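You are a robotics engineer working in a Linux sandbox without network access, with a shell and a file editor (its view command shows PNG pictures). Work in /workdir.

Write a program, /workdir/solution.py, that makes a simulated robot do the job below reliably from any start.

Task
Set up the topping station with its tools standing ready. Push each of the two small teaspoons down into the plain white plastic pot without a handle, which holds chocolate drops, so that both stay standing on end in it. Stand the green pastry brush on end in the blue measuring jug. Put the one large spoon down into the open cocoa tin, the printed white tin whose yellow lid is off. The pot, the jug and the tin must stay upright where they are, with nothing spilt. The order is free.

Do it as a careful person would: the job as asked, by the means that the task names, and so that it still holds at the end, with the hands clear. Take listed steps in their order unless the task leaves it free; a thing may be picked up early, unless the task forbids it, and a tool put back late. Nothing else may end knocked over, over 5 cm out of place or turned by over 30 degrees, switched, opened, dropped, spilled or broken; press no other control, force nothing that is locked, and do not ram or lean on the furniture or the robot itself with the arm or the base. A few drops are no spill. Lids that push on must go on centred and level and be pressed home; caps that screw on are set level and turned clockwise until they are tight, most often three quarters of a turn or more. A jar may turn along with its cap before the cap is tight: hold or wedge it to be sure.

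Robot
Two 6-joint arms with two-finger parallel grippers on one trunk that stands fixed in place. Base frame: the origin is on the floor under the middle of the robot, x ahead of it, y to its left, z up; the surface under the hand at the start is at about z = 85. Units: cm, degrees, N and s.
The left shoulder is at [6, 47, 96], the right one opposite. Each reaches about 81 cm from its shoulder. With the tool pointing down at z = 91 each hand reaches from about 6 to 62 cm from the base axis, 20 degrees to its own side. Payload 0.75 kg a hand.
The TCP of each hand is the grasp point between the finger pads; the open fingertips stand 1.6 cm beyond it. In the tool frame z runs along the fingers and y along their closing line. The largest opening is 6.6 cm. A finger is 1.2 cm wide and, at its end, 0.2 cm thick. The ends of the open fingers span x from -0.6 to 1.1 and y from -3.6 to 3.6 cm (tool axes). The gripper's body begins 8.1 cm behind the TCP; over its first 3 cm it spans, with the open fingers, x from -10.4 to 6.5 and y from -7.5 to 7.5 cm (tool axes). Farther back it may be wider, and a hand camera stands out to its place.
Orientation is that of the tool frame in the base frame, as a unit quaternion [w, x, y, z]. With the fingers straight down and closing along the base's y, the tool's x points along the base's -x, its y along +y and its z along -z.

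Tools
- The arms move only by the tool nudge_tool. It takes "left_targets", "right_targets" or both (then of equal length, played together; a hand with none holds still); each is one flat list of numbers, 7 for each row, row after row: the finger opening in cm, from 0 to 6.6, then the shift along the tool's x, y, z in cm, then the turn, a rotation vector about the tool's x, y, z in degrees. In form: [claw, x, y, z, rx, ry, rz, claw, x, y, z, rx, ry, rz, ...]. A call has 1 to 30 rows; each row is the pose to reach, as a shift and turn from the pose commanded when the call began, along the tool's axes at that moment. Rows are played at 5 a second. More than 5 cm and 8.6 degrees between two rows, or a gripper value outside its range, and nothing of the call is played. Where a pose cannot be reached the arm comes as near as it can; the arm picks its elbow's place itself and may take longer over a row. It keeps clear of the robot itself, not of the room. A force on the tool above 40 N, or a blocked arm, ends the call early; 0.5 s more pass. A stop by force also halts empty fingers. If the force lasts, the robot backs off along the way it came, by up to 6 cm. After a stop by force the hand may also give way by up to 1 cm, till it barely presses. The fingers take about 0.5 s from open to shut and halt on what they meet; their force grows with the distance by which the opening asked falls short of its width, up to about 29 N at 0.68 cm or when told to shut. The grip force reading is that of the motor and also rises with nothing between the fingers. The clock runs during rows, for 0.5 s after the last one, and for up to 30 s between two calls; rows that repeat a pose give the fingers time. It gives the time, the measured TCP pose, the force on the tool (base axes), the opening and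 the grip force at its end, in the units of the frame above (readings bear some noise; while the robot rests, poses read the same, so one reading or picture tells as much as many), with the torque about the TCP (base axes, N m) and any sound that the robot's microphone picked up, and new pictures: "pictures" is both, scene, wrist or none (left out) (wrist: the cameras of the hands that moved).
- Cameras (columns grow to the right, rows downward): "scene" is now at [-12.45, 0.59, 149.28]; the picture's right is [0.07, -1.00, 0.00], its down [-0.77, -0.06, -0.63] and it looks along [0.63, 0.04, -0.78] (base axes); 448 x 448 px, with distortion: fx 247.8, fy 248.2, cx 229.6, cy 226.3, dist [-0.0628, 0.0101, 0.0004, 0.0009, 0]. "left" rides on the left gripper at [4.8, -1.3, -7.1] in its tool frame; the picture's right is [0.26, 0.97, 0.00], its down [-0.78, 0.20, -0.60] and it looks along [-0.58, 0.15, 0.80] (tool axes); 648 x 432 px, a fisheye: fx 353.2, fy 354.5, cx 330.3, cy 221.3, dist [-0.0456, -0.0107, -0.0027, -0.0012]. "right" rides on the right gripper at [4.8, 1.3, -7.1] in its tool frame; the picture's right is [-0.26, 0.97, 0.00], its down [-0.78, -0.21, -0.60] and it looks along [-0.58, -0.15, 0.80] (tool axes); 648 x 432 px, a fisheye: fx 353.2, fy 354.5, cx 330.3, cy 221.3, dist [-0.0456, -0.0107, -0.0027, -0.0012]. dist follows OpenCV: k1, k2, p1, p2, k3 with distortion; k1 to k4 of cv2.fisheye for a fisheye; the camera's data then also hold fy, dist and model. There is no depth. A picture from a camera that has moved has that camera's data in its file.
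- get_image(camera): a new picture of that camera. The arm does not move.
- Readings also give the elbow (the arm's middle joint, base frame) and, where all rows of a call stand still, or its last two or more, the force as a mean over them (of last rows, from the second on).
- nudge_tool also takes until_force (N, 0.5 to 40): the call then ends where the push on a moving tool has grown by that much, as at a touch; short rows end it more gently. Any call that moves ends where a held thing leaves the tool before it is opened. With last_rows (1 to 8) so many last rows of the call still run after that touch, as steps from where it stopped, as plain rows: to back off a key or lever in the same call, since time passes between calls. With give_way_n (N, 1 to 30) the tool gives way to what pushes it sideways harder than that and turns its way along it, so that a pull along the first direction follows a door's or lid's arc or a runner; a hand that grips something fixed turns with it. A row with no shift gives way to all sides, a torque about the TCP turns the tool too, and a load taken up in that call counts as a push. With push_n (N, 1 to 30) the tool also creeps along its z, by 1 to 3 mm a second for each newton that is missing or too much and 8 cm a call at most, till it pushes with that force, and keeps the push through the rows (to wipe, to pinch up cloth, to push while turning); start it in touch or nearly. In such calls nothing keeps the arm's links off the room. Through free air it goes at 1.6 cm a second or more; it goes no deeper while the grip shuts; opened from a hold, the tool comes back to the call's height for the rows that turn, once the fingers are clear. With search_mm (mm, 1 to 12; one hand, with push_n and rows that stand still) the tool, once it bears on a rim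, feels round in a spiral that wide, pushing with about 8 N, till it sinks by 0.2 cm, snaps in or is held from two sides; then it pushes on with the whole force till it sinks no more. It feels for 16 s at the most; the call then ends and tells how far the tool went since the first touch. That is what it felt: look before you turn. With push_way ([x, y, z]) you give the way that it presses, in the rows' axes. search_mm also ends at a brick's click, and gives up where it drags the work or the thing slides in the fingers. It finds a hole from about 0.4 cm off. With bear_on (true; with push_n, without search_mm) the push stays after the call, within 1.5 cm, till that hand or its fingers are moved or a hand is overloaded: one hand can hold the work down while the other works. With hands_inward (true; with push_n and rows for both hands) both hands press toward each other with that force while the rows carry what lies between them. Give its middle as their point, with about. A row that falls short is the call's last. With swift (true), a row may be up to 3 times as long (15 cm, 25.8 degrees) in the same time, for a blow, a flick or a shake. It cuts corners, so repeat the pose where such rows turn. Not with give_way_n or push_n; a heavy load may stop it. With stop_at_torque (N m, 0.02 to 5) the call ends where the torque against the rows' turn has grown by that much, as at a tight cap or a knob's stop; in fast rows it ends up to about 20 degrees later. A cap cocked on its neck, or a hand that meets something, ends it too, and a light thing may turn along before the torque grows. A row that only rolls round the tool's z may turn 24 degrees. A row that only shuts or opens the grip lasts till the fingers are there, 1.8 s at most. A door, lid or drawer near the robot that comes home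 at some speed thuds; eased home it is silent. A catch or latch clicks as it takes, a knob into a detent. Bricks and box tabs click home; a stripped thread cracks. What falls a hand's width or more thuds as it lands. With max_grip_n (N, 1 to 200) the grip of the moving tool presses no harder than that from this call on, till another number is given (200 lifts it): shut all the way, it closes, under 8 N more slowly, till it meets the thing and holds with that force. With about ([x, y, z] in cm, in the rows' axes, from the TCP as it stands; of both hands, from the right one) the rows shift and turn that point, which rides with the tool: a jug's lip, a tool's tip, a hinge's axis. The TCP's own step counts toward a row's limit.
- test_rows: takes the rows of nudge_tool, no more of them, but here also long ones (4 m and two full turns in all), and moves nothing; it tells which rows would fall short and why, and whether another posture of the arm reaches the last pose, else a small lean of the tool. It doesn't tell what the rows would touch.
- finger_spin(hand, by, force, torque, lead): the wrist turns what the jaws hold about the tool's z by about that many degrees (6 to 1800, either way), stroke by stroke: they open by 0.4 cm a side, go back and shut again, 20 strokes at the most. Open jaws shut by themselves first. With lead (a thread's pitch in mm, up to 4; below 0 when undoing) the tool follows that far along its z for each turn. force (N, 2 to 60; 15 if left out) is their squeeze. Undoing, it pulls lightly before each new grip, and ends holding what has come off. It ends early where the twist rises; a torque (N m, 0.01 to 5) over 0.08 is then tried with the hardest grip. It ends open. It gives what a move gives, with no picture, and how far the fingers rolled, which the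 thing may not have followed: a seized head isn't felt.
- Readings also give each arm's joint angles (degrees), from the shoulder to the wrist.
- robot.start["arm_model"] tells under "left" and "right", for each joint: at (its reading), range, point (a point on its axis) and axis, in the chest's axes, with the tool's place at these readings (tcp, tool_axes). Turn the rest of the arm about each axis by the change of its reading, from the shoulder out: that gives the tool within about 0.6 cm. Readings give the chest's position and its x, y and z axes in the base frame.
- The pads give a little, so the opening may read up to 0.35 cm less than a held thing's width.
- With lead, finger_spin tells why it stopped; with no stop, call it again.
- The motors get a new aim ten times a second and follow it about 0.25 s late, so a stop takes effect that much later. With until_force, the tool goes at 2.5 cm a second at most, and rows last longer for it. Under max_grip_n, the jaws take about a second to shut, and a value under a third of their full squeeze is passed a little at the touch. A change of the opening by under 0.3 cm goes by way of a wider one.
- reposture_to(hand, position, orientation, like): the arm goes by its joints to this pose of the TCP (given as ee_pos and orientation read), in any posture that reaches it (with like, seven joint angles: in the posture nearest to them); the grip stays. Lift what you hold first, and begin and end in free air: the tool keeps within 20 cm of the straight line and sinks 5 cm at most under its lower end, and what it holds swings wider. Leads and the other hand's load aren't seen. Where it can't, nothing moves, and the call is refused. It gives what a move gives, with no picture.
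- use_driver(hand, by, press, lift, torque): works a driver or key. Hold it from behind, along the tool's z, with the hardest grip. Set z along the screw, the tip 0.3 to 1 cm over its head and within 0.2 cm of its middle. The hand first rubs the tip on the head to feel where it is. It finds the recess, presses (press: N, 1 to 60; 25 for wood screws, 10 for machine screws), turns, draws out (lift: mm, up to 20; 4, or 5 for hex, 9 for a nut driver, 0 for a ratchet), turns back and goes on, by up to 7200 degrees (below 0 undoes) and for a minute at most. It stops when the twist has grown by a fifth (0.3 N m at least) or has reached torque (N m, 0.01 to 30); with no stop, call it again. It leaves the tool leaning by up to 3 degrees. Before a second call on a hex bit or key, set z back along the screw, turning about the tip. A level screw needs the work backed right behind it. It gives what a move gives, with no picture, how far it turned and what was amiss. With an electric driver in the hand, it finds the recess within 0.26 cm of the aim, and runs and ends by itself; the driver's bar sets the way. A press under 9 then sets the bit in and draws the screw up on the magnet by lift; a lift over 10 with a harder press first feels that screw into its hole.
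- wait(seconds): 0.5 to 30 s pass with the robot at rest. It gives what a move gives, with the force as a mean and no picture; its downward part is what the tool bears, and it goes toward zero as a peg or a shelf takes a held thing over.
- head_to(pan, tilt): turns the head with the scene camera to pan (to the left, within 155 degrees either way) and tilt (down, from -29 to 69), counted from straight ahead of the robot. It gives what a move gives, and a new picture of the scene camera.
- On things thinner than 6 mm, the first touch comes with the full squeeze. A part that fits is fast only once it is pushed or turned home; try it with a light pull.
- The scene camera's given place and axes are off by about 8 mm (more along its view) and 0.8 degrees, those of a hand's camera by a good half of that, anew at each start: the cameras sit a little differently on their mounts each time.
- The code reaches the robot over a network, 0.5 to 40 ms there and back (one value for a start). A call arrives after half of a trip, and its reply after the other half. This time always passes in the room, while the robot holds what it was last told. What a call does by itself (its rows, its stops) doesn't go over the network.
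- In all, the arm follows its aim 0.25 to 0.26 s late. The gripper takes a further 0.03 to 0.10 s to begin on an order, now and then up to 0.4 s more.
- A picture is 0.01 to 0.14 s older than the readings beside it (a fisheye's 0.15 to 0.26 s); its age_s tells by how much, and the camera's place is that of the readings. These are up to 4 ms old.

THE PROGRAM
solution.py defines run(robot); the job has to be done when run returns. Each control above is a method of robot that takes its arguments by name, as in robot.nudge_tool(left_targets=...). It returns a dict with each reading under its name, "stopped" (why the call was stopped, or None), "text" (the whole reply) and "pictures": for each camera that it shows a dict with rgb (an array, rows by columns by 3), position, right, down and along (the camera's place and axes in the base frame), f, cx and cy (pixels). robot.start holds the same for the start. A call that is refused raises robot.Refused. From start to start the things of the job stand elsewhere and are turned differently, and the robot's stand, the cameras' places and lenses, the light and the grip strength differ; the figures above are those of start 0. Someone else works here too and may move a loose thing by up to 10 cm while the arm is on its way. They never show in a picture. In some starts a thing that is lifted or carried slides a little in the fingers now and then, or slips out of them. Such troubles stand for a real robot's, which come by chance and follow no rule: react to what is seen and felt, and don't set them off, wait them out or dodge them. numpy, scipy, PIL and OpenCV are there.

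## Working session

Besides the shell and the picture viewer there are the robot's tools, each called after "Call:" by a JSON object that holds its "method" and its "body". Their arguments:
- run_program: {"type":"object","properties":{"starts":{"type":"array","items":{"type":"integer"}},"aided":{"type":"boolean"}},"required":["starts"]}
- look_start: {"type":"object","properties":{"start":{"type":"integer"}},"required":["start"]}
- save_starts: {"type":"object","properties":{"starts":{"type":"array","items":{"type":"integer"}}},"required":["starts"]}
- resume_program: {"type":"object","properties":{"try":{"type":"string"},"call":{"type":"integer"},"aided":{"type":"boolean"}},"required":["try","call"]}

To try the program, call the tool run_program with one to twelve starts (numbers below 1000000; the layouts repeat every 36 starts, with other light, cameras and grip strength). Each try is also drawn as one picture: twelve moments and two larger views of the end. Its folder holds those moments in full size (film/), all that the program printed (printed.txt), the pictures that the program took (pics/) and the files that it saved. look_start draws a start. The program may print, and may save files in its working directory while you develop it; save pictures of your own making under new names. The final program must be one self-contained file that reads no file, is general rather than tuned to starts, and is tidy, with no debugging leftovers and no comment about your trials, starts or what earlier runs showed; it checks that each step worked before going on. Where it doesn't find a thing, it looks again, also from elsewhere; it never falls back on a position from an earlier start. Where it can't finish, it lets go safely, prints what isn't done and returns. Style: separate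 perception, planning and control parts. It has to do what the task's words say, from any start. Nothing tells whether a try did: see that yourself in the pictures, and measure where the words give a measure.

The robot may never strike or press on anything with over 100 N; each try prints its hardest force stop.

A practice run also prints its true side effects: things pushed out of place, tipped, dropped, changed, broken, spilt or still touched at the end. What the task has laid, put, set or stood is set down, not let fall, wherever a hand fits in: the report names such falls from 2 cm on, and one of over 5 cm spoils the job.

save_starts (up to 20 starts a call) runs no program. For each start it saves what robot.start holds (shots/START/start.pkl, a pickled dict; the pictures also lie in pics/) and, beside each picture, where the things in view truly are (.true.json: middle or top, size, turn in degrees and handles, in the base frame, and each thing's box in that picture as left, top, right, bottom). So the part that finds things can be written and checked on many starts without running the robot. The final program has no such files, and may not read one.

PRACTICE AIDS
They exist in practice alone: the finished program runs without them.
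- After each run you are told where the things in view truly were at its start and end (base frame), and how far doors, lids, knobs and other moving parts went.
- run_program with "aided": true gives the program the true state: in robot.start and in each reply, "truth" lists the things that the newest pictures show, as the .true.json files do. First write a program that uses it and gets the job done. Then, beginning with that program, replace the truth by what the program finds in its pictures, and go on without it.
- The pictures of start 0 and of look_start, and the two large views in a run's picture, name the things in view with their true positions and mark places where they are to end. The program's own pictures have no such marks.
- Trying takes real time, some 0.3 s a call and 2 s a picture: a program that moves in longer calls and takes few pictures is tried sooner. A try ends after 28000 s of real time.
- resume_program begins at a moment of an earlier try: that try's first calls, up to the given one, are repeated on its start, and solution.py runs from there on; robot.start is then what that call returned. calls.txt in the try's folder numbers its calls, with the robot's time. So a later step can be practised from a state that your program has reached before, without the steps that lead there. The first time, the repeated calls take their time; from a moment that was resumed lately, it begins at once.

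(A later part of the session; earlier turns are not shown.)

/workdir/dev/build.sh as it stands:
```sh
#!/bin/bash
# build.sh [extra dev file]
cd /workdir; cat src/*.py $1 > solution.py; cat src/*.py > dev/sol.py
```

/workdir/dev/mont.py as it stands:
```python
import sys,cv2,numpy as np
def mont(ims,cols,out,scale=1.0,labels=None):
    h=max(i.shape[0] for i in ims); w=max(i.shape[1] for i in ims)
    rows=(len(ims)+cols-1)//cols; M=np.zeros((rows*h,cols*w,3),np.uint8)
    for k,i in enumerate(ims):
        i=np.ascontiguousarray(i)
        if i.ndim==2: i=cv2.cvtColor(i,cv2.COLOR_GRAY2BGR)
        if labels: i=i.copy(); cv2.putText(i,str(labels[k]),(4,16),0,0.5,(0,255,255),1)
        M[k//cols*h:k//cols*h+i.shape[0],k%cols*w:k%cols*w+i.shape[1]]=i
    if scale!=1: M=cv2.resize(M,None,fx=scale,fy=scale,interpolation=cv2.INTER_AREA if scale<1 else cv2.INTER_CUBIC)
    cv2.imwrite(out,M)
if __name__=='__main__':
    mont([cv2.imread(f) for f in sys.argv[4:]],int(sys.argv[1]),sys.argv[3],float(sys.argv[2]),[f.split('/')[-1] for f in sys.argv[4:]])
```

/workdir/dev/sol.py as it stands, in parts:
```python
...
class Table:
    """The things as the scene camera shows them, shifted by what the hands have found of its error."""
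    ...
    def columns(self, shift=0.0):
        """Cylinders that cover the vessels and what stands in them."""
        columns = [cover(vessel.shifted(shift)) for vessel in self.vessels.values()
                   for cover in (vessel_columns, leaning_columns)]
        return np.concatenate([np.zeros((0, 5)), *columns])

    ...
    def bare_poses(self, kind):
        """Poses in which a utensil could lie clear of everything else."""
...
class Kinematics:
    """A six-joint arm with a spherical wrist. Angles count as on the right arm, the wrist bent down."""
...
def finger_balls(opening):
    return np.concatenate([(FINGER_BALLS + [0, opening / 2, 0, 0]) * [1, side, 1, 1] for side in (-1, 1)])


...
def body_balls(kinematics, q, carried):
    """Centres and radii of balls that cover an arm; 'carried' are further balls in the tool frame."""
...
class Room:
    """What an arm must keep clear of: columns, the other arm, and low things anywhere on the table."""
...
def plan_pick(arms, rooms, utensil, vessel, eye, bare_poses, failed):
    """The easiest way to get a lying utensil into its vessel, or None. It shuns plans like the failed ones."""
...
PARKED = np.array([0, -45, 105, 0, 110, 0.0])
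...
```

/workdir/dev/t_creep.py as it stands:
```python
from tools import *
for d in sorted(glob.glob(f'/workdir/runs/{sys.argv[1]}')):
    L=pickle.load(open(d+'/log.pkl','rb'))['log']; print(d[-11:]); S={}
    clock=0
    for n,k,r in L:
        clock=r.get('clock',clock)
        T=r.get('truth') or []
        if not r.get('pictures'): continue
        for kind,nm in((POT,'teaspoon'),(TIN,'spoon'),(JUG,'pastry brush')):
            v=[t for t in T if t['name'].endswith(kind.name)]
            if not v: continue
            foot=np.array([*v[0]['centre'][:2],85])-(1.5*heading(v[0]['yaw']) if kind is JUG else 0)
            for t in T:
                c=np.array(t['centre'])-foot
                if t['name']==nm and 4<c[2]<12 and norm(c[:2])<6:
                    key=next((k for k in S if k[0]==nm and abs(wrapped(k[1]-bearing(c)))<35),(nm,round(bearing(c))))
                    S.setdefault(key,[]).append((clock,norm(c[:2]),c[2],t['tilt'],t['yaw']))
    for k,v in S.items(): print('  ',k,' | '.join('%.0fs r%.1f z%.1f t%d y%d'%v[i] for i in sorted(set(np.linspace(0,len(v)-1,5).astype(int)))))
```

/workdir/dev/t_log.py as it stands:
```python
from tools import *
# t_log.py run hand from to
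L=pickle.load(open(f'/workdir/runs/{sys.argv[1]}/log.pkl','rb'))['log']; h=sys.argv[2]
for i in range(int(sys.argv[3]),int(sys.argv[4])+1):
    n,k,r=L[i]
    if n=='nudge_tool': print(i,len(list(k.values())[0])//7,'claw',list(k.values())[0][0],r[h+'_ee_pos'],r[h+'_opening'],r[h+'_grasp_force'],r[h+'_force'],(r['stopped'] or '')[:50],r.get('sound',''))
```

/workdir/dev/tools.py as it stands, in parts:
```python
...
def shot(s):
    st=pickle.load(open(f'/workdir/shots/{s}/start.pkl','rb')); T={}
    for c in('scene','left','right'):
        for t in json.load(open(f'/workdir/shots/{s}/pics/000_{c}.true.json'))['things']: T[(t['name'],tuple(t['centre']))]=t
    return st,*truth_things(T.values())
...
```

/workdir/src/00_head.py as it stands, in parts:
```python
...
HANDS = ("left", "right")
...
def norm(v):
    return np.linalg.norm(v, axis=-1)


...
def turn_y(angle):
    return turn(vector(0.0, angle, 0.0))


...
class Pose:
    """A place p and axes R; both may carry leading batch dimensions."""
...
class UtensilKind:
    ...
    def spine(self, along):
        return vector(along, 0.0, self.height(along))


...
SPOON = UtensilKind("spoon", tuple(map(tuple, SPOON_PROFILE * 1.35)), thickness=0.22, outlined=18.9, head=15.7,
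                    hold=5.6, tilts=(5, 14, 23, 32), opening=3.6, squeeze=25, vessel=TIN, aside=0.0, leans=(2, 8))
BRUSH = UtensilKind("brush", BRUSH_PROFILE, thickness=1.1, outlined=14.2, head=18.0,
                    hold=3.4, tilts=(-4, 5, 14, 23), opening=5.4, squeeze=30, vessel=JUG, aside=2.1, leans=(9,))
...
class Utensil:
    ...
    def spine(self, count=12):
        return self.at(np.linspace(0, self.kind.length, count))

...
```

```bash
cd /workdir; for d in runs/012* runs/013*; do echo == $d; awk '/plan brush/{p=1} /plan (spoon|teaspoon)/{p=0} p' $d/trace.txt | grep "belief\|lowered\|standing\|taken" | tail -4 | cut -c1-150; done; cd dev; OMP_NUM_THREADS=1 timeout 250 python t_creep.py '01[23]*' | grep -v "'spoon" | cut -c1-200
```

```text
== runs/012_start0
[265]    belief [ 0.9  0.2 27.8] tilt 80 ERR [-0.1 -0.8 -0.9] true tilt 79
[268]    belief [ 1.6  1.5 29. ] tilt 81 ERR [-0.1 -0.8 -1.6] true tilt 81
[293]    lowered [ 0.1  0.1 -1.1] open 2.14 error [-0.5 -0.9 -2.5]
[296]    standing 0.58 lean 6 placed [2.7 2.7 9.7] true (array([ 1.6,  3.8, 10.7]), 79)
== runs/012_start13
== runs/012_start27
[222]    belief [ 1.1  2.4 28.4] tilt 80 ERR [-0.4 -0.3 -0.8] true tilt 79
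[225]    belief [ 1.3  1.3 29.1] tilt 79 ERR [-0.5 -0.4 -1.3] true tilt 79
[250]    lowered [-0.   0.2 -1.9] open 2.16 error [-0.5  0.9 -1.9]
[253]    standing 0.58 lean 6 placed [2.6 2.7 8.9] true (array([ 3.4,  2.9, 10.8]), 83)
== runs/012_start32
[265]   taken 2.27 hold 3.7
[271]    belief [ 1.1  1.4 28.6] tilt 83 ERR [-0.4 -0.2 -1.4] true tilt 83
[295]    lowered [ 0.   0.1 -1.1] open 2.23 error [-0.7 -0.4 -0.9]
[298]    standing 0.69 lean 11 placed [2.7 2.5 9.7] true (array([ 3. ,  2.9, 10.6]), 77)
== runs/013_start38
[24]   taken 2.2 hold 3.7
[31]    belief [-0.   2.2 29.2] tilt 87 ERR [-0.1  0.2  0.1] true tilt 87
[50]    lowered [-0.2  0.3  0.6] open 2.05 error [-1.  -0.3 -0.4]
[53]    standing 0.36 lean 20 placed [-0.9  3.6 11.4] true (array([0.7, 1.6, 9.3]), 58)
== runs/013_start39
[33]    belief [ 1.4 -3.2 30.3] tilt 97 ERR [ 0.   1.2 -0.4] true tilt 104
[36]    belief [ 0.9 -1.4 30.1] tilt 93 ERR [-0.2  1.5 -0. ] true tilt 101
[56]    lowered [-0.1 -0.2 -0.2] open 2.26 error [ 0.9 -0.6  2.4]
[59]    standing 0.50 lean 11 placed [ 1.6 -2.9 10.6] true (array([ 0.9, -2.1,  9.6]), 119)
== runs/013_start41
[329]    belief [ 2.1 -1.6 28.3] tilt 93 ERR [ 0.1  0.3 -0.9] true tilt 95
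[332]    belief [ 1.  -2.1 29.9] tilt 96 ERR [ 0.1  0.1 -0.6] true tilt 97
[352]    lowered [ 0.1 -0.1 -1. ] open 2.1 error [ 0.8  0.  -1.1]
[355]    standing 0.64 lean 17 placed [ 1.8 -2.9  9.8] true (array([ 0.1, -4. , 10.6]), 103)
== runs/013_start49
[30]    belief [-0.   1.  29.6] tilt 81 ERR [-0.1  0.5 -1.2] true tilt 82
[34]    belief [ 1.2  1.7 29.7] tilt 84 ERR [-0.1  0.1 -1.3] true tilt 84
[52]    lowered [ 0.   0.4 -0.1] open 2.18 error [-1.2 -1.1 -0.3]
[55]    standing 0.55 lean 11 placed [ 2.1  3.3 10.7] true (array([ 2.2,  2.7, 10.4]), 72)
== runs/013_start51
[25]   taken 2.32 hold 3.8
[32]    belief [-0.1  3.1 29.8] tilt 86 ERR [-0.1 -0.3 -0.4] true tilt 84
[53]    lowered [-0.2  0.2 -0.4] open 2.3 error [0.4 1.2 0.5]
[56]    standing 0.42 lean 16 placed [-0.9  3.5 10.4] true (array([ 2. ,  3.6, 10.4]), 72)
== runs/013_start58
[69]    belief [ 2.2 -1.4 30.1] tilt 78 ERR [-0.5  0.9 -0.4] true tilt 80
[72]    belief [ 2.3 -0.3 30. ] tilt 82 ERR [-0.4  0.8 -0.1] true tilt 83
[88]    lowered [-0.  -0.2  0.6] open 2.17 error [ 0.5 -1.4  0.5]
[91]    standing 0.30 lean 14 placed [ 3.5 -0.2 11.3] true (array([ 1.7, -0.4,  9.2]), 58)
== runs/013_start64
[34]    belief [ 0.7  2.1 29.6] tilt 79 ERR [ 0.3 -0.4 -0.6] true tilt 79
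[38]    belief [ 0.6 -1.2 30. ] tilt 96 ERR [ 0.2  0.  -0.5] true tilt 95
[59]    lowered [ 0.   0.  -0.9] open 2.26 error [-0.9  3.1 -0.5]
[62]    standing 0.35 lean 22 placed [ 1.7 -2.7  9.9] true (array([0.6, 1.4, 9.3]), 58)
== runs/013_start67
[24]   taken 2.19 hold 3.6
[31]    belief [ 2.8 -0.4 29.4] tilt 83 ERR [-0.2  0.2 -0.8] true tilt 83
[53]    lowered [ 0.   0.3 -0.8] open 2.19 error [ 0.4 -0.6 -0.4]
[56]    standing 0.62 lean 9 placed [ 3.6  0.8 10. ] true (array([ 3.9,  0.2, 10.7]), 79)
/012_start0
   ('teaspoon', -178) 198s r3.8 z7.4 t102 y5 | 220s r3.8 z7.4 t102 y5 | 238s r3.8 z7.3 t106 y14 | 270s r3.8 z7.2 t106 y13 | 273s r3.8 z7.2 t106 y13
   ('teaspoon', -31) 302s r3.3 z7.1 t71 y177 | 342s r3.3 z7.1 t71 y177 | 398s r3.3 z7.1 t71 y177 | 433s r3.3 z7.1 t71 y177 | 493s r3.2 z7.0 t71 y177
   ('teaspoon', 146) 302s r3.2 z7.0 t82 y-63 | 366s r3.2 z7.0 t82 y-63 | 398s r3.2 z7.0 t82 y-63 | 458s r3.2 z7.0 t82 y-63 | 493s r3.2 z7.0 t81 y-65
   ('pastry brush', 67) 493s r4.1 z10.7 t79 y-125
012_start13
   ('teaspoon', 13) 100s r3.9 z7.3 t79 y-146 | 254s r3.6 z7.1 t75 y-107 | 408s r3.6 z7.0 t75 y-107 | 538s r3.6 z7.0 t75 y-106 | 686s r3.6 z7.0 t75 y-106
   ('teaspoon', 104) 254s r3.4 z7.1 t74 y-98 | 355s r3.3 z7.1 t74 y-99 | 467s r3.3 z7.0 t73 y-102 | 564s r3.3 z7.0 t73 y-102 | 686s r3.3 z7.0 t73 y-102
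012_start27
   ('teaspoon', -163) 93s r3.8 z7.3 t97 y-14 | 148s r3.8 z7.3 t97 y-14 | 194s r3.8 z7.1 t104 y-35 | 254s r3.6 z7.1 t108 y-42 | 298s r3.5 z6.9 t115 y-58
   ('teaspoon', 125) 226s r4.0 z7.3 t108 y-60 | 258s r4.0 z7.3 t108 y-60 | 292s r4.0 z7.3 t108 y-60 | 328s r3.4 z6.8 t117 y-64 | 351s r3.4 z6.8 t118 y-66
   ('pastry brush', 41) 424s r4.5 z10.8 t83 y-135
012_start32
   ('teaspoon', 108) 87s r3.5 z7.3 t83 y-76 | 150s r3.5 z7.2 t83 y-77 | 250s r3.4 z7.2 t82 y-82 | 357s r3.5 z7.2 t81 y-87 | 484s r3.5 z7.2 t80 y-90
   ('teaspoon', -15) 302s r3.8 z7.4 t83 y168 | 334s r3.8 z7.4 t83 y168 | 396s r3.8 z7.4 t82 y171 | 422s r3.7 z7.3 t82 y174 | 484s r3.6 z7.3 t79 y-168
   ('pastry brush', 44) 484s r4.2 z10.6 t77 y-133
013_start38
   ('pastry brush', 65) 85s r1.7 z9.3 t58 y-123 | 175s r1.7 z9.3 t58 y-123 | 258s r1.7 z9.3 t58 y-123 | 356s r1.7 z9.3 t58 y-123 | 427s r1.7 z9.3 t58 y-123
   ('teaspoon', 163) 415s r4.1 z7.8 t108 y-18 | 427s r4.1 z7.8 t108 y-18 | 427s r4.1 z7.8 t108 y-18 | 427s r4.1 z7.8 t108 y-18 | 427s r4.1 z7.8 t108 y-18
013_start39
   ('pastry brush', -65) 91s r2.3 z9.6 t119 y80 | 216s r2.3 z9.6 t119 y80 | 383s r2.3 z9.6 t119 y80 | 511s r2.3 z9.6 t119 y80 | 625s r2.3 z9.6 t119 y80
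   ('teaspoon', 69) 490s r3.3 z7.3 t76 y-114 | 520s r3.3 z7.3 t76 y-114 | 554s r3.3 z7.3 t76 y-114 | 590s r3.3 z7.3 t75 y-114 | 625s r3.2 z7.2 t74 y-122
   ('teaspoon', -142) 625s r4.2 z7.5 t106 y58
013_start41
   ('teaspoon', 166) 443s r3.4 z6.8 t119 y-51 | 561s r3.4 z6.8 t117 y-41 | 752s r3.4 z6.8 t117 y-41 | 812s r3.7 z7.2 t112 y-47 | 888s r3.7 z7.1 t112 y-48
   ('pastry brush', -89) 650s r4.0 z10.6 t103 y82 | 707s r4.0 z10.6 t103 y82 | 768s r4.0 z10.6 t103 y82 | 832s r4.0 z10.6 t103 y82 | 888s r4.0 z10.6 t103 y82
013_start49
   ('pastry brush', 51) 87s r3.5 z10.4 t72 y-135 | 187s r3.5 z10.4 t72 y-135 | 261s r3.5 z10.4 t72 y-135 | 380s r3.5 z10.4 t72 y-135 | 469s r3.5 z10.4 t72 y-135
   ('teaspoon', 100) 313s r3.9 z7.4 t83 y-92 | 343s r3.9 z7.3 t79 y-117 | 394s r3.9 z7.2 t79 y-117 | 428s r3.9 z7.2 t79 y-117 | 469s r3.8 z7.2 t78 y-125
   ('teaspoon', -13) 469s r3.6 z7.3 t75 y175
013_start51
   ('pastry brush', 60) 91s r4.1 z10.4 t72 y-132 | 198s r4.1 z10.4 t72 y-132 | 328s r4.1 z10.4 t72 y-132 | 482s r4.1 z10.4 t72 y-132 | 588s r4.1 z10.4 t72 y-132
   ('teaspoon', -141) 391s r3.8 z7.7 t112 y18 | 436s r3.8 z7.7 t112 y16 | 523s r3.8 z7.7 t111 y16 | 556s r3.8 z7.7 t111 y16 | 588s r3.8 z7.6 t114 y5
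   ('teaspoon', 121) 588s r4.2 z8.2 t108 y-39
013_start58
   ('pastry brush', -13) 147s r1.7 z9.2 t58 y166 | 251s r1.7 z9.2 t58 y166 | 381s r1.7 z9.2 t58 y166 | 555s r1.7 z9.2 t58 y166 | 692s r1.7 z9.2 t58 y166
   ('teaspoon', 51) 455s r3.8 z7.3 t79 y-150 | 505s r3.8 z7.3 t79 y-150 | 571s r3.8 z7.2 t78 y-155 | 610s r3.8 z7.2 t78 y-155 | 692s r3.8 z7.2 t78 y-155
013_start64
   ('pastry brush', 68) 100s r1.6 z9.3 t58 y-110 | 281s r1.6 z9.3 t58 y-110 | 454s r1.6 z9.3 t58 y-110 | 602s r1.6 z9.3 t58 y-110 | 770s r1.6 z9.3 t58 y-110
   ('teaspoon', -129) 574s r3.6 z7.8 t96 y45 | 608s r3.6 z7.8 t95 y45 | 661s r3.6 z7.8 t95 y45 | 731s r3.5 z7.8 t95 y46 | 746s r3.5 z7.8 t94 y46
   ('teaspoon', 142) 770s r4.1 z8.1 t114 y1
013_start67
   ('pastry brush', 3) 93s r3.9 z10.7 t79 y-144 | 168s r3.9 z10.7 t79 y-144 | 249s r3.9 z10.7 t79 y-144 | 294s r3.9 z10.7 t79 y-144 | 334s r3.9 z10.7 t79 y-144
   ('teaspoon', 87) 320s r3.4 z7.3 t94 y-56 | 334s r3.4 z7.2 t94 y-56 | 334s r3.4 z7.2 t94 y-56 | 334s r3.4 z7.2 t94 y-56 | 334s r3.4 z7.2 t94 y-56
```

```bash
cd /workdir/dev; export OMP_NUM_THREADS=1; timeout 100 python t_log.py 013_start38 right 38 53; echo; timeout 100 python t_log.py 013_start58 right 76 91; echo; timeout 100 python t_log.py 013_start67 right 40 55; cat ../runs/013_start39/trace.txt | sed -n 1,30p | cut -c1-150;  cat ../runs/013_start64/trace.txt | sed -n 1,32p | cut -c1-150
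```

```text
38 2 claw 0.0 [61.54, -25.7, 117.98] 2.05 19.7 [18.2, 2.6, 5.2]  
39 2 claw 0.0 [61.45, -25.71, 117.13] 2.05 19.6 [16.7, 2.3, 4.5]  
40 3 claw 0.0 [61.53, -25.66, 115.82] 2.05 20.3 [0.2, 0.6, 5.8]  
41 15 claw 0.0 [61.48, -24.59, 105.9] 2.05 19.7 [1.5, -1.5, 4.2]  
42 2 claw 0.0 [61.39, -24.59, 105.68] 2.05 20.1 [2.6, 0.1, 5.1]  
43 3 claw 0.0 [61.31, -24.54, 105.27] 2.05 20.2 [1.8, -1.2, 5.0]  
44 2 claw 0.0 [61.38, -24.56, 104.67] 2.05 19.9 [1.5, 0.9, 4.3]  
45 2 claw 0.0 [61.38, -24.58, 104.16] 2.05 19.6 [1.2, 0.7, 5.3]  
46 2 claw 0.0 [61.37, -24.58, 103.98] 2.05 19.4 [2.4, 0.8, 6.6]  
47 2 claw 0.0 [61.38, -24.47, 103.95] 2.05 20.0 [-0.4, 1.7, 8.3]  
48 2 claw 0.0 [61.33, -24.4, 103.93] 2.05 20.0 [2.9, 2.4, 10.4]  
49 2 claw 0.0 [61.3, -24.36, 103.88] 2.05 20.0 [4.8, 2.7, 12.3]  
50 1 claw 0.0 [61.21, -24.24, 103.8] 2.05 19.6 [-0.6, 0.0, 3.4]  
51 2 claw 3.65 [61.25, -24.4, 103.64] 3.67 0.0 [-2.8, -0.7, 2.5]  
52 11 claw 3.65 [61.3, -24.19, 114.42] 3.67 0.0 [0.8, 1.7, -8.0]  

76 2 claw 0.0 [46.87, -39.31, 118.47] 2.17 32.5 [-0.6, -3.6, 4.9]  
77 2 claw 0.0 [46.9, -39.31, 117.54] 2.17 32.2 [0.0, -2.6, 6.4]  
78 2 claw 0.0 [46.89, -39.3, 116.54] 2.17 32.0 [0.6, 0.3, 5.3]  
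79 2 claw 0.0 [46.99, -39.36, 115.64] 2.17 31.9 [-0.3, 0.8, 5.5]  
80 3 claw 0.0 [46.81, -39.24, 114.65] 2.17 31.8 [-0.6, 2.4, 4.9]  
81 16 claw 0.0 [48.16, -39.59, 104.59] 2.17 31.9 [0.5, 1.4, 6.3]  
82 2 claw 0.0 [48.16, -39.74, 104.02] 2.17 32.7 [2.3, -3.0, 2.9]  
83 2 claw 0.0 [48.18, -39.81, 103.51] 2.17 32.1 [0.5, -0.3, 6.6]  
84 2 claw 0.0 [48.21, -39.78, 103.15] 2.17 32.3 [-0.1, -0.1, 7.8]  
85 2 claw 0.0 [48.17, -39.73, 103.14] 2.17 31.4 [2.3, 0.9, 10.5]  
86 2 claw 0.0 [48.3, -39.69, 103.08] 2.17 32.4 [1.1, 1.2, 12.1]  
87 2 claw 0.0 [48.36, -39.69, 103.05] 2.17 32.1 [0.9, 0.7, 17.3]  
88 1 claw 0.0 [48.22, -39.75, 102.8] 2.17 31.8 [2.1, 0.3, 0.2]  
89 2 claw 3.77 [48.17, -39.82, 102.46] 3.76 0.0 [3.9, -1.5, 0.0]  
90 10 claw 3.77 [48.2, -39.86, 113.26] 3.76 0.0 [2.3, -3.0, -7.6]  

40 2 claw 0.0 [55.73, -30.74, 115.91] 2.19 32.7 [1.2, -2.5, 6.0]  
41 17 claw 0.0 [57.0, -30.61, 106.04] 2.19 32.5 [1.1, 1.6, 5.2]  
42 3 claw 0.0 [56.95, -30.61, 105.74] 2.19 32.8 [-1.3, 1.2, 3.4]  
43 3 claw 0.0 [57.0, -30.54, 105.16] 2.19 33.2 [0.5, 0.4, 6.6]  
44 2 claw 0.0 [57.01, -30.53, 104.78] 2.19 32.7 [0.8, 1.5, 5.7]  
45 2 claw 0.0 [57.0, -30.54, 104.22] 2.19 32.6 [1.5, 2.1, 6.6]  
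46 2 claw 0.0 [57.05, -30.56, 103.73] 2.19 33.0 [1.5, 1.6, 6.5]  
47 2 claw 0.0 [56.99, -30.55, 103.23] 2.19 33.1 [3.2, 1.3, 6.9]  
48 2 claw 0.0 [57.02, -30.54, 102.79] 2.19 33.3 [0.8, 1.7, 7.0]  
49 2 claw 0.0 [57.07, -30.54, 102.62] 2.19 32.5 [2.6, 1.2, 8.4]  
50 2 claw 0.0 [57.06, -30.52, 102.6] 2.19 33.1 [1.6, 1.6, 10.8]  
51 2 claw 0.0 [57.1, -30.51, 102.57] 2.19 32.7 [2.6, 1.1, 12.1]  
52 2 claw 0.0 [57.16, -30.46, 102.53] 2.19 32.8 [3.2, 1.3, 15.2]  
53 1 claw 0.0 [57.08, -30.46, 102.54] 2.19 33.2 [-0.8, -0.9, 3.1]  
54 2 claw 3.79 [57.08, -30.66, 102.18] 3.8 0.0 [3.7, -0.5, 2.8]  
55 10 claw 3.79 [57.1, -30.55, 112.94] 3.8 0.1 [0.7, 0.3, -8.5]  
[4]  vessels jug0.50[ 60.5 -37.7] tin0.55[44.7 -0.1] pot0.47[ 70.5 -15.4] shift [0. 0.]
[4]  scene t0.55(31,-14,-127) t0.47(46,-21,172) b0.42(34,-36,-175) s0.40(28,14,-55) s0.20(80,63,-66) s0.17(35,-34,175)
[4]  plan brush right side 1 tilt -4 cost 1.1 
[6]    wrist b0.38(34,-38,-170)
[6]  plan brush right side 1 tilt -4 cost 1.0 
[8]    handle 0.74 [ 0.8 -0.5] 1 z85.0
[11]    handle 0.67 [-0.1 -0.4] 0 z85.0
[21]    handle 0.69 [ 0.2 -0.3] 1 z85.1
[24]   taken 2.26 hold 3.0
[24]    stand cost 0.4
[26]    align 0.58
[30]    held 0.72 0.28 off [1.  0.2 1.3] rot [-4.4  4.8]
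[30]    belief [ 1.4 -2.3 30.8] tilt 88 ERR [-0.1  2.  -0.9] true tilt 98
[33]    held 0.70 0.33 off [-0.1 -1.4  0.6] rot [ 2.1 -2.3]
[33]    belief [ 1.4 -3.2 30.3] tilt 97 ERR [ 0.   1.2 -0.4] true tilt 104
[36]    held 0.72 0.37 off [0.  0.6 0.4] rot [-1.1  1.2]
[36]    belief [ 0.9 -1.4 30.1] tilt 93 ERR [-0.2  1.5 -0. ] true tilt 101
[56]    lowered [-0.1 -0.2 -0.2] open 2.26 error [ 0.9 -0.6  2.4]
[59]    standing 0.50 lean 11 placed [ 1.6 -2.9 10.6] true (array([ 0.9, -2.1,  9.6]), 119)
[64]  vessels jug0.46[ 61.3 -39.7] tin0.55[44.7 -0.1] pot0.47[ 70.6 -15.4] shift [-0.5 -0.7]
[64]  scene t0.57(30,-15,-126) t0.51(45,-22,172) s0.39(27,14,-54) b0.26(83,-60,135) s0.16(77,64,-31)
[64]  plan spoon left side -1 tilt 23 cost 0.3 
[66]    wrist s0.34(30,12,-57) s0.26(24,-8,89) s0.18(24,23,96) t0.18(23,9,103)
[66]  plan spoon left side -1 tilt 23 cost 0.3 
[68]    handle 0.62 [-1.6 -0.8] -2 z85.0
[72]    handle 0.60 [ 0.  -0.1] -1 z85.0
[80]    handle 0.53 [-0.  -0.2] 0 z85.5 frozen
[83]   taken 0.93 hold 6.0
[83]    stand cost 0.0
[85]    align 0.53
[4]  vessels jug0.41[ 59.4 -15.4] tin0.36[47.8 22.8] pot0.47[66.4  7.5] shift [0. 0.]
[4]  scene t0.52(27,0,97) s0.43(31,23,-157) b0.42(31,-17,135) t0.35(41,6,88) s0.18(30,-18,137) t0.17(55,-51,-159)
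[4]  plan brush right side -1 tilt 5 cost 0.1 
[6]    wrist b0.58(31,-15,133)
[6]  plan brush right side -1 tilt 5 cost 0.2 
[8]    handle 0.58 [-0.   0.5] -1 z85.0
[11]    handle 0.59 [-0.   0.1] -0 z85.0
[21]    handle 0.53 [0.  0.3] -1 z85.2 frozen
[24]   taken 2.3 hold 3.8
[24]    stand cost 0.2
[26]    align 0.55
[31]    held 0.66 0.56 off [-0.1  2.1 -0.8] rot [-5.2  3.8]
[31]    belief [-0.6  3.8 29.1] tilt 76 ERR [ 0.8 -0.5 -0.5] true tilt 74
[34]    held 0.70 0.66 off [-0.3  0.5 -0.2] rot [-1.4  1. ]
[34]    belief [ 0.7  2.1 29.6] tilt 79 ERR [ 0.3 -0.4 -0.6] true tilt 79
[38]    held 0.61 0.65 off [-0.5  0.5  0.5] rot [ 1.4 -1.1]
[38]    belief [ 0.6 -1.2 30. ] tilt 96 ERR [ 0.2  0.  -0.5] true tilt 95
[59]    lowered [ 0.   0.  -0.9] open 2.26 error [-0.9  3.1 -0.5]
[62]    standing 0.35 lean 22 placed [ 1.7 -2.7  9.9] true (array([0.6, 1.4, 9.3]), 58)
[66]  vessels jug0.42[ 59.5 -15.4] tin0.38[47.8 22.8] pot0.48[66.4  7.5] shift [ 0.7 -0.3]
[66]  scene t0.51(28,-0,97) s0.44(32,23,-157) t0.35(42,5,90) b0.17(83,-13,-175)
[66]  plan spoon left side 1 tilt -12 cost 4.5 RELAY
[68]    wrist t0.58(41,6,85) s0.42(32,24,-161)
[68]  plan spoon left side 1 tilt -12 cost 4.5 RELAY
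[70]    handle 0.72 [-0.7 -0.4] 1 z85.0
[73]    handle 0.73 [0.2 0.1] 1 z85.0
[83]    handle 0.66 [-0.2  0.1] 0 z85.1
[86]   taken 0.63 hold 8.7
[103]  vessels jug0.41[ 59.4 -15.4] tin0.39[47.8 22.8] pot0.50[66.4  7.5] shift [0.8 0.2]
[103]  scene t0.50(28,0,96) t0.34(42,6,89) s0.25(30,29,106) t0.17(32,-65,43) t0.16(84,-38,159)
[103]  plan spoon left side 1 tilt 14 cost 0.1 
[105]    wrist s0.48(29,30,100) t0.47(39,6,85) s0.18(23,32,-95)
```

```bash
cd /workdir; sed -n 45,56p runs/013_start38/calls.txt | cut -c1-140; cp solution.py dev/solution_013.py; cat > solution.py <<'E'
import numpy as np
def run(robot):
    def look(tag):
        r=robot.get_image(camera='left')
        t=[t for t in r['truth'] if t['name'] in('pastry brush','measuring jug')]
        print(tag,[(x['name'][:6],x['centre'],x['tilt'],x['yaw']) for x in t if x['centre'][2]>87])
    look('before')
    def go(claw,d=(0,0,0),n=2):
        q=robot.start['right_orientation']
        from scipy.spatial.transform import Rotation
        R=Rotation.from_quat([*q[1:],q[0]]).as_matrix()
        rows=[v for i in range(1,n+1) for v in [claw,*(R.T@np.array(d)*i/n),0,0,0]]
        r=robot.nudge_tool(right_targets=rows); print(r['right_ee_pos'],r['right_opening'],r['right_force'])
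    go(3.65); look('open')
    robot.wait(seconds=1); look('wait')
    go(3.65,(0,0,2)); look('up2')
    go(3.65,(0,0,3)); look('up5')
    go(3.65,(0,0,5),4); look('up10')
E
```

```text
45 76.2 s nudge_tool
46 77.1 s nudge_tool
47 78.0 s nudge_tool
48 79.0 s nudge_tool
49 79.9 s nudge_tool
50 80.7 s nudge_tool
51 81.8 s nudge_tool
52 84.6 s nudge_tool
53 84.6 s get_image
54 91.5 s nudge_tool
55 92.8 s nudge_tool
56 98.6 s nudge_tool
```

Call:
{"method": "resume_program", "body": {"try": "013_start38", "call": 50, "aided": true}}

```text
start 38: the program ran to its end; ended at 87 s after 11 calls; force stops 0; side effects: none; picture: runs/014_start38/film.png
truly, at the start (base frame, cm): teaspoon middle [47.5, 15.4, 85.7], turned -78.0 degrees; chocolate drop pot middle [61.3, 3.5, 90.5], turned -75.0 degrees; teaspoon middle [39.0, 1.2, 85.7], turned -150.0 degrees; pastry brush middle [39.6, -21.7, 85.5], turned -54.0 degrees; measuring jug middle [63.8, -27.0, 92.2], turned 52.0 degrees; spoon middle [39.1, 31.7, 85.9], turned -97.0 degrees; cocoa tin middle [49.7, 28.1, 91.3], turned -93.0 degrees
truly, at the end (base frame, cm): teaspoon middle [47.5, 15.4, 85.7], turned -78.0 degrees; chocolate drop pot middle [61.3, 3.5, 90.5], turned -75.0 degrees; teaspoon middle [39.0, 1.2, 85.7], turned -150.0 degrees; pastry brush middle [63.6, -26.6, 94.3], turned -122.0 degrees; measuring jug middle [63.8, -27.0, 92.2], turned 52.0 degrees; spoon middle [39.1, 31.7, 85.9], turned -97.0 degrees; cocoa tin middle [49.7, 28.1, 91.3], turned -93.0 degrees; large deep steel bowl middle [81.7, -52.4, 87.8], turned -90.0 degrees; lid middle [76.8, 30.0, 85.9], turned -90.0 degrees; tapered steel bowl middle [62.1, -63.0, 88.0], turned -90.0 degrees
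before [('pastry', [62.1, -24.9, 95.7], 87, -71.0), ('measur', [63.8, -27.0, 92.2], 0, 52.0)]
[61.23, -24.33, 103.69] 3.67 [-1.3, 0.0, 3.0]
open [('pastry', [63.6, -26.6, 94.3], 58, -122.0), ('measur', [63.8, -27.0, 92.2], 0, 52.0)]
wait [('pastry', [63.6, -26.6, 94.3], 58, -122.0), ('measur', [63.8, -27.0, 92.2], 0, 52.0)]
[61.28, -24.36, 103.41] 3.67 [-3.5, -1.4, -6.1]
up2 [('pastry', [63.6, -26.6, 94.3], 58, -122.0), ('measur', [63.8, -27.0, 92.2], 0, 52.0)]
[61.41, -24.28, 105.77] 3.67 [2.6, -0.1, -8.4]
up5 [('pastry', [63.6, -26.6, 94.3], 58, -122.0), ('measur', [63.8, -27.0, 92.2], 0, 52.0)]
[61.9, -24.36, 110.73] 3.67 [1.9, 1.5, -7.7]
up10 [('pastry', [63.6, -26.6, 94.3], 58, -122.0), ('measur', [63.8, -27.0, 92.2], 0, 52.0)]
```

```bash
cd /workdir; sed -i 's/go(3.65); look/go(3.77); look/; s/go(3.65,/go(3.77,/g' solution.py; python - <<'E'
s=open('/workdir/solution.py').read()
s=s[:s.index("    robot.wait")]
open('/workdir/solution.py','w').write(s)
E
```

```text
(no output)
```

Call:
{"method": "resume_program", "body": {"try": "013_start58", "call": 88, "aided": true}}

```text
start 58: the program ran to its end; ended at 145 s after 3 calls; force stops 0; side effects: none; picture: runs/015_start58/film.png
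truly, at the start (base frame, cm): teaspoon middle [41.0, -5.0, 85.7], turned -100.0 degrees; chocolate drop pot middle [56.0, -20.4, 90.5], turned 79.0 degrees; teaspoon middle [28.7, -0.8, 85.7], turned -160.0 degrees; pastry brush middle [33.1, -23.6, 85.5], turned 151.0 degrees; measuring jug middle [45.3, -39.1, 92.2], turned -5.0 degrees; spoon middle [30.2, 23.8, 85.9], turned 99.0 degrees; cocoa tin middle [57.3, 3.8, 91.3], turned 11.0 degrees; pastry brush middle [57.7, 30.0, 85.5], turned -78.0 degrees
truly, at the end (base frame, cm): teaspoon middle [41.1, -5.0, 85.7], turned -99.0 degrees; chocolate drop pot middle [56.0, -20.4, 90.5], turned 79.0 degrees; teaspoon middle [28.7, -0.8, 85.7], turned -160.0 degrees; pastry brush middle [45.5, -39.4, 94.3], turned 166.0 degrees; measuring jug middle [45.3, -39.1, 92.2], turned -4.0 degrees; spoon middle [30.2, 23.8, 85.9], turned 99.0 degrees; cocoa tin middle [57.3, 3.8, 91.3], turned 11.0 degrees; lid middle [70.7, 15.0, 85.9], turned -90.0 degrees; pastry brush middle [57.7, 30.0, 85.5], turned -78.0 degrees; tapered steel bowl middle [57.1, -78.0, 88.0], turned -90.0 degrees; large deep steel bowl middle [76.7, -67.4, 87.8], turned -90.0 degrees
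before [('pastry', [47.1, -40.0, 95.5], 80, 164.0), ('measur', [45.3, -39.1, 92.2], 0, -4.0)]
[48.18, -39.81, 102.47] 3.76 [4.3, -2.1, 0.0]
open [('pastry', [45.5, -39.4, 94.3], 58, 166.0), ('measur', [45.3, -39.1, 92.2], 0, -4.0)]
```

```bash
cd /workdir; python - <<'E'
s=open('/workdir/solution.py').read()
s=s.replace("    go(3.77); look('open')","    go(0,(0,0,1.0));look('eased');go(0,(0,0,0.7));look('eased');go(3.77); look('open')")
open('/workdir/solution.py','w').write(s)
E
```

```text
(no output)
```

Call:
{"method": "resume_program", "body": {"try": "013_start58", "call": 88, "aided": true}}

```text
start 58: the program ran to its end; ended at 147 s after 7 calls; force stops 0; side effects: none; picture: runs/016_start58/film.png
truly, at the start (base frame, cm): teaspoon middle [41.0, -5.0, 85.7], turned -100.0 degrees; chocolate drop pot middle [56.0, -20.4, 90.5], turned 79.0 degrees; teaspoon middle [28.7, -0.8, 85.7], turned -160.0 degrees; pastry brush middle [33.1, -23.6, 85.5], turned 151.0 degrees; measuring jug middle [45.3, -39.1, 92.2], turned -5.0 degrees; spoon middle [30.2, 23.8, 85.9], turned 99.0 degrees; cocoa tin middle [57.3, 3.8, 91.3], turned 11.0 degrees; pastry brush middle [57.7, 30.0, 85.5], turned -78.0 degrees
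truly, at the end (base frame, cm): teaspoon middle [41.1, -5.0, 85.7], turned -99.0 degrees; chocolate drop pot middle [56.0, -20.4, 90.5], turned 79.0 degrees; teaspoon middle [28.7, -0.8, 85.7], turned -160.0 degrees; pastry brush middle [47.2, -39.4, 95.3], turned -176.0 degrees; measuring jug middle [45.3, -39.1, 92.2], turned -4.0 degrees; spoon middle [30.2, 23.8, 85.9], turned 99.0 degrees; cocoa tin middle [57.3, 3.8, 91.3], turned 11.0 degrees; lid middle [70.7, 15.0, 85.9], turned -90.0 degrees; pastry brush middle [57.7, 30.0, 85.5], turned -78.0 degrees; tapered steel bowl middle [57.1, -78.0, 88.0], turned -90.0 degrees; large deep steel bowl middle [76.7, -67.4, 87.8], turned -90.0 degrees
before [('pastry', [47.1, -40.0, 95.5], 80, 164.0), ('measur', [45.3, -39.1, 92.2], 0, -4.0)]
[48.06, -39.77, 102.83] 2.17 [0.6, -1.5, -7.5]
eased [('pastry', [46.8, -40.1, 95.5], 79, 168.0), ('measur', [45.3, -39.1, 92.2], 0, -4.0)]
[48.1, -39.73, 102.88] 2.17 [1.9, -1.2, -11.4]
eased [('pastry', [46.8, -40.1, 95.6], 78, 169.0), ('measur', [45.3, -39.1, 92.2], 0, -4.0)]
[48.13, -39.73, 102.96] 3.76 [2.2, -2.4, -8.6]
open [('pastry', [47.2, -39.4, 95.3], 71, -176.0), ('measur', [45.3, -39.1, 92.2], 0, -4.0)]
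```

```bash
cd /workdir; cp dev/solution_013.py solution.py; cat > dev/t_block.py <<'E'
from tools import *
from multiprocessing import Pool
def setup(s):
    st,U,V=shot(s); K={h:Kinematics(st['arm_model'][h],np.array(st['chest position'])) for h in HANDS}
    T=Table(); T.vessels=V; T.lying=list(U); T.edge=Pose(np.array([24,0,85.]),np.eye(3)); eye=np.array(st['pictures']['scene']['position'])
    return K,T,U,V,eye
def plan(K,T,u,eye):
    rooms={h:Room(T.columns(),body_balls(K[o],PARKED,finger_balls(6.6))) for h,o in zip(HANDS,HANDS[::-1])}
    keep=T.lying; T.lying=[x for x in keep if x is not u]
    p=plan_pick(K,rooms,u,T.vessels[u.kind.vessel],eye,T.bare_poses(u.kind),[]); T.lying=keep
    return p
def show(p): return 'NONE    ' if p is None else f'{p.hand[0]}{p.cost:5.1f}'+('R ' if p.relay else '  ')
def one(s):
    K,T,U,V,eye=setup(s); out=f'{s:2d}'
    for u in sorted(U,key=lambda u:u.kind.length):
        for v in V.values(): v.holds=()
        a=plan(K,T,u,eye)
        for k in (BRUSH,SPOON):
            if k is not u.kind: V[k.vessel].holds=(Utensil(k,Pose(np.array([0,0,k.length]),turn_y(90))),)
        b=plan(K,T,u,eye)
        gap=min(norm((u.spine()[:8]-v.foot)[:,:2]).min()-v.kind.rim_radius for v in V.values())
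        out+=f' | {u.kind.name[0]} g{gap:4.1f} {show(a)}{show(b)}'
    return out
if __name__=='__main__':
    with Pool(2) as p:
        for o in p.imap(one,range(36)): print(o,flush=True)
E
dev/build.sh dev/logger.py; cd dev; time OMP_NUM_THREADS=1 timeout 560 python t_block.py
```

```text
 0 | t g20.3 r  4.6  r  4.6   | t g18.5 r  4.6  r  4.6   | s g13.8 l  0.1  l  0.1   | b g16.3 r  0.1  r  0.1  
 1 | t g11.2 l  7.0R r  8.5R  | t g23.0 r  2.6  r  3.6   | s g21.4 l  0.1  l  0.1   | b g20.4 r  0.1  r  0.1  
 2 | t g 3.2 l 13.2R NONE     | t g11.0 r  8.7R r  9.0R  | s g 7.2 l  0.2  l  0.2   | b g16.0 r  0.1  r  0.1  
 3 | t g11.3 r  8.3  r  9.1R  | t g 9.3 r  8.9R r  9.4R  | s g16.1 l  0.3  l  0.3   | b g 9.9 r  1.8  r  1.8  
 4 | t g 7.8 l 10.8R l 14.5R  | t g26.3 l  3.2  l  4.3   | s g21.6 l  0.1  l  0.1   | b g10.8 r  2.8  r  2.8  
 5 | t g17.5 l  6.7  l  7.6   | t g27.6 l  4.1  l  4.8   | s g19.1 l  0.1  l  0.1   | b g12.3 r  1.1  r  1.1  
 6 | t g11.8 r  9.3R r 10.2R  | t g 8.3 l  7.4  l  8.7   | s g 6.2 l  0.1  l  0.1   | b g14.8 r  0.1  r  0.1  
 7 | t g 7.7 r  1.5  r  1.9   | t g17.1 r  3.2  r  3.9   | s g13.2 l  2.0  l  2.0   | b g28.3 r  0.1  r  0.1  
 8 | t g12.2 l  4.8  l  9.3   | t g14.7 l  4.1  l  4.6   | s g16.6 l  0.1  l  0.1   | b g28.8 r  0.6  r  0.6  
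 9 | t g22.5 r  4.9  r  4.9   | t g16.1 l  4.0  l  4.5   | s g23.8 l  0.1  l  0.1   | b g16.8 r  0.6  r  0.6  
10 | t g 8.3 r  8.7R r  9.1R  | t g27.9 r  4.4  r  4.7   | s g10.2 l  1.9  l  1.9   | b g16.7 r  0.3  r  0.3  
11 | t g 8.6 l  1.5  l  2.6   | t g20.7 l  2.6  l  3.3   | s g16.3 l  0.4  l  0.4   | b g 8.7 l  4.7  l  4.7  
12 | t g 5.9 r  8.2R r  8.2R  | t g11.8 l  4.1  l  4.5   | s g 6.4 l  4.4R l  4.4R  | b g23.7 r  0.1  r  0.1  
13 | t g 8.8 r  5.9R r  6.0R  | t g22.2 r  1.5  r  1.6   | s g15.1 r  1.5  r  1.5   | b g23.2 r  0.1  r  0.1  
14 | t g 5.0 l  2.7  NONE     | t g14.4 l  2.2  l  3.7   | s g 4.9 l  4.4R l  4.4R  | b g18.9 r  0.1  r  0.1  
15 | t g10.1 r  9.3R r  9.4R  | t g18.3 r  6.1  r  6.6   | s g22.1 l  0.1  l  0.1   | b g27.2 r  0.1  r  0.1  
16 | t g20.6 r  4.1  r  4.1   | t g 4.7 r  7.8R r  8.8R  | s g13.8 l  0.1  l  0.1   | b g25.9 r  0.4  r  0.4  
17 | t g11.9 r  4.1  r  4.6   | t g13.5 r  3.9  r  4.6   | s g20.1 l  0.1  l  0.1   | b g15.0 r  0.1  r  0.1  
18 | t g10.4 l  5.0  l  8.3R  | t g19.6 l  3.0  l  3.8   | s g 9.9 l  0.3  l  0.3   | b g19.0 r  0.1  r  0.1  
19 | t g 7.2 r  1.8  r  1.8   | t g23.0 r  5.9R r  5.9R  | s g13.7 r  1.2  r  1.2   | b g20.4 r  0.1  r  0.1  
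20 | t g11.1 r  5.1  r  8.2   | t g21.8 r  3.9  r  4.1   | s g19.4 l  0.2  l  0.2   | b g19.4 r  0.1  r  0.1  
21 | t g10.6 r  2.2  r  2.9   | t g17.4 r  5.6R r  6.1R  | s g12.3 l  0.1  l  0.1   | b g12.5 r  0.1  r  0.1  
22 | t g11.5 r  6.4R r  6.5R  | t g18.4 r  6.3R r  6.4R  | s g24.0 l  0.2  l  0.2   | b g 4.4 r  4.7R r  4.7R 
23 | t g 6.0 r  7.6R r  8.3R  | t g16.2 l  6.7R l  7.3R  | s g19.0 l  0.1  l  0.1   | b g22.7 r  0.3  r  0.3  
24 | t g 8.3 r  1.6  r  1.6   | t g16.9 r  5.6R r  5.6R  | s g19.4 l  0.2  l  0.2   | b g17.2 r  0.1  r  0.1  
25 | t g 7.9 l  5.7  l  7.9   | t g16.0 l  4.1  l  6.3   | s g15.7 l  0.1  l  0.1   | b g12.6 r  0.4  r  0.4  
26 | t g12.3 r  2.9  r  3.2   | t g27.2 r  3.1  r  3.1   | s g25.4 l  2.4  l  2.4   | b g13.0 r  0.1  r  0.1  
27 | t g12.4 l  2.5  l  3.1   | t g21.3 l  2.5  l  3.1   | s g13.3 l  0.2  l  0.2   | b g 9.5 r  0.1  r  0.1  
28 | t g26.8 r  9.0R r 10.8R  | t g13.7 l  9.5R r 11.4R  | s g 5.4 l  4.5R l  4.5R  | b g16.8 r  0.1  r  0.1  
29 | t g13.5 r  4.1  r  6.4   | t g23.3 r  4.5  r  5.1   | s g19.6 l  2.5  l  2.5   | b g24.0 r  0.1  r  0.1  
30 | t g 9.8 r  4.2  r  4.2   | t g 3.5 l  8.9R l  9.0R  | s g13.5 l  0.2  l  0.2   | b g12.5 r  0.4  r  0.4  
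31 | t g 5.3 r 11.9R NONE     | t g20.5 r  2.5  r  3.6   | s g10.2 l  0.1  l  0.1   | b g19.2 r  0.1  r  0.1  
32 | t g12.8 r  2.8  r  2.8   | t g19.2 r  2.7  r  2.7   | s g14.6 l  0.1  l  0.1   | b g22.1 r  0.1  r  0.1  
33 | t g13.9 r  7.2R r  7.7R  | t g25.6 r  3.1  r  3.6   | s g17.2 l  0.2  l  0.2   | b g11.7 r  0.1  r  0.1  
34 | t g 9.9 l  4.1  l  4.3   | t g35.0 l  6.0  l  6.2   | s g18.0 l  0.2  l  0.2   | b g20.7 r  0.4  r  0.4  
35 | t g11.0 r  3.3  r  3.3   | t g12.8 l  2.1  l  2.3   | s g12.3 l  0.1  l  0.1   | b g27.6 r  0.1  r  0.1  
real	1m57.588s
user	2m58.626s
sys	0m10.681s
```

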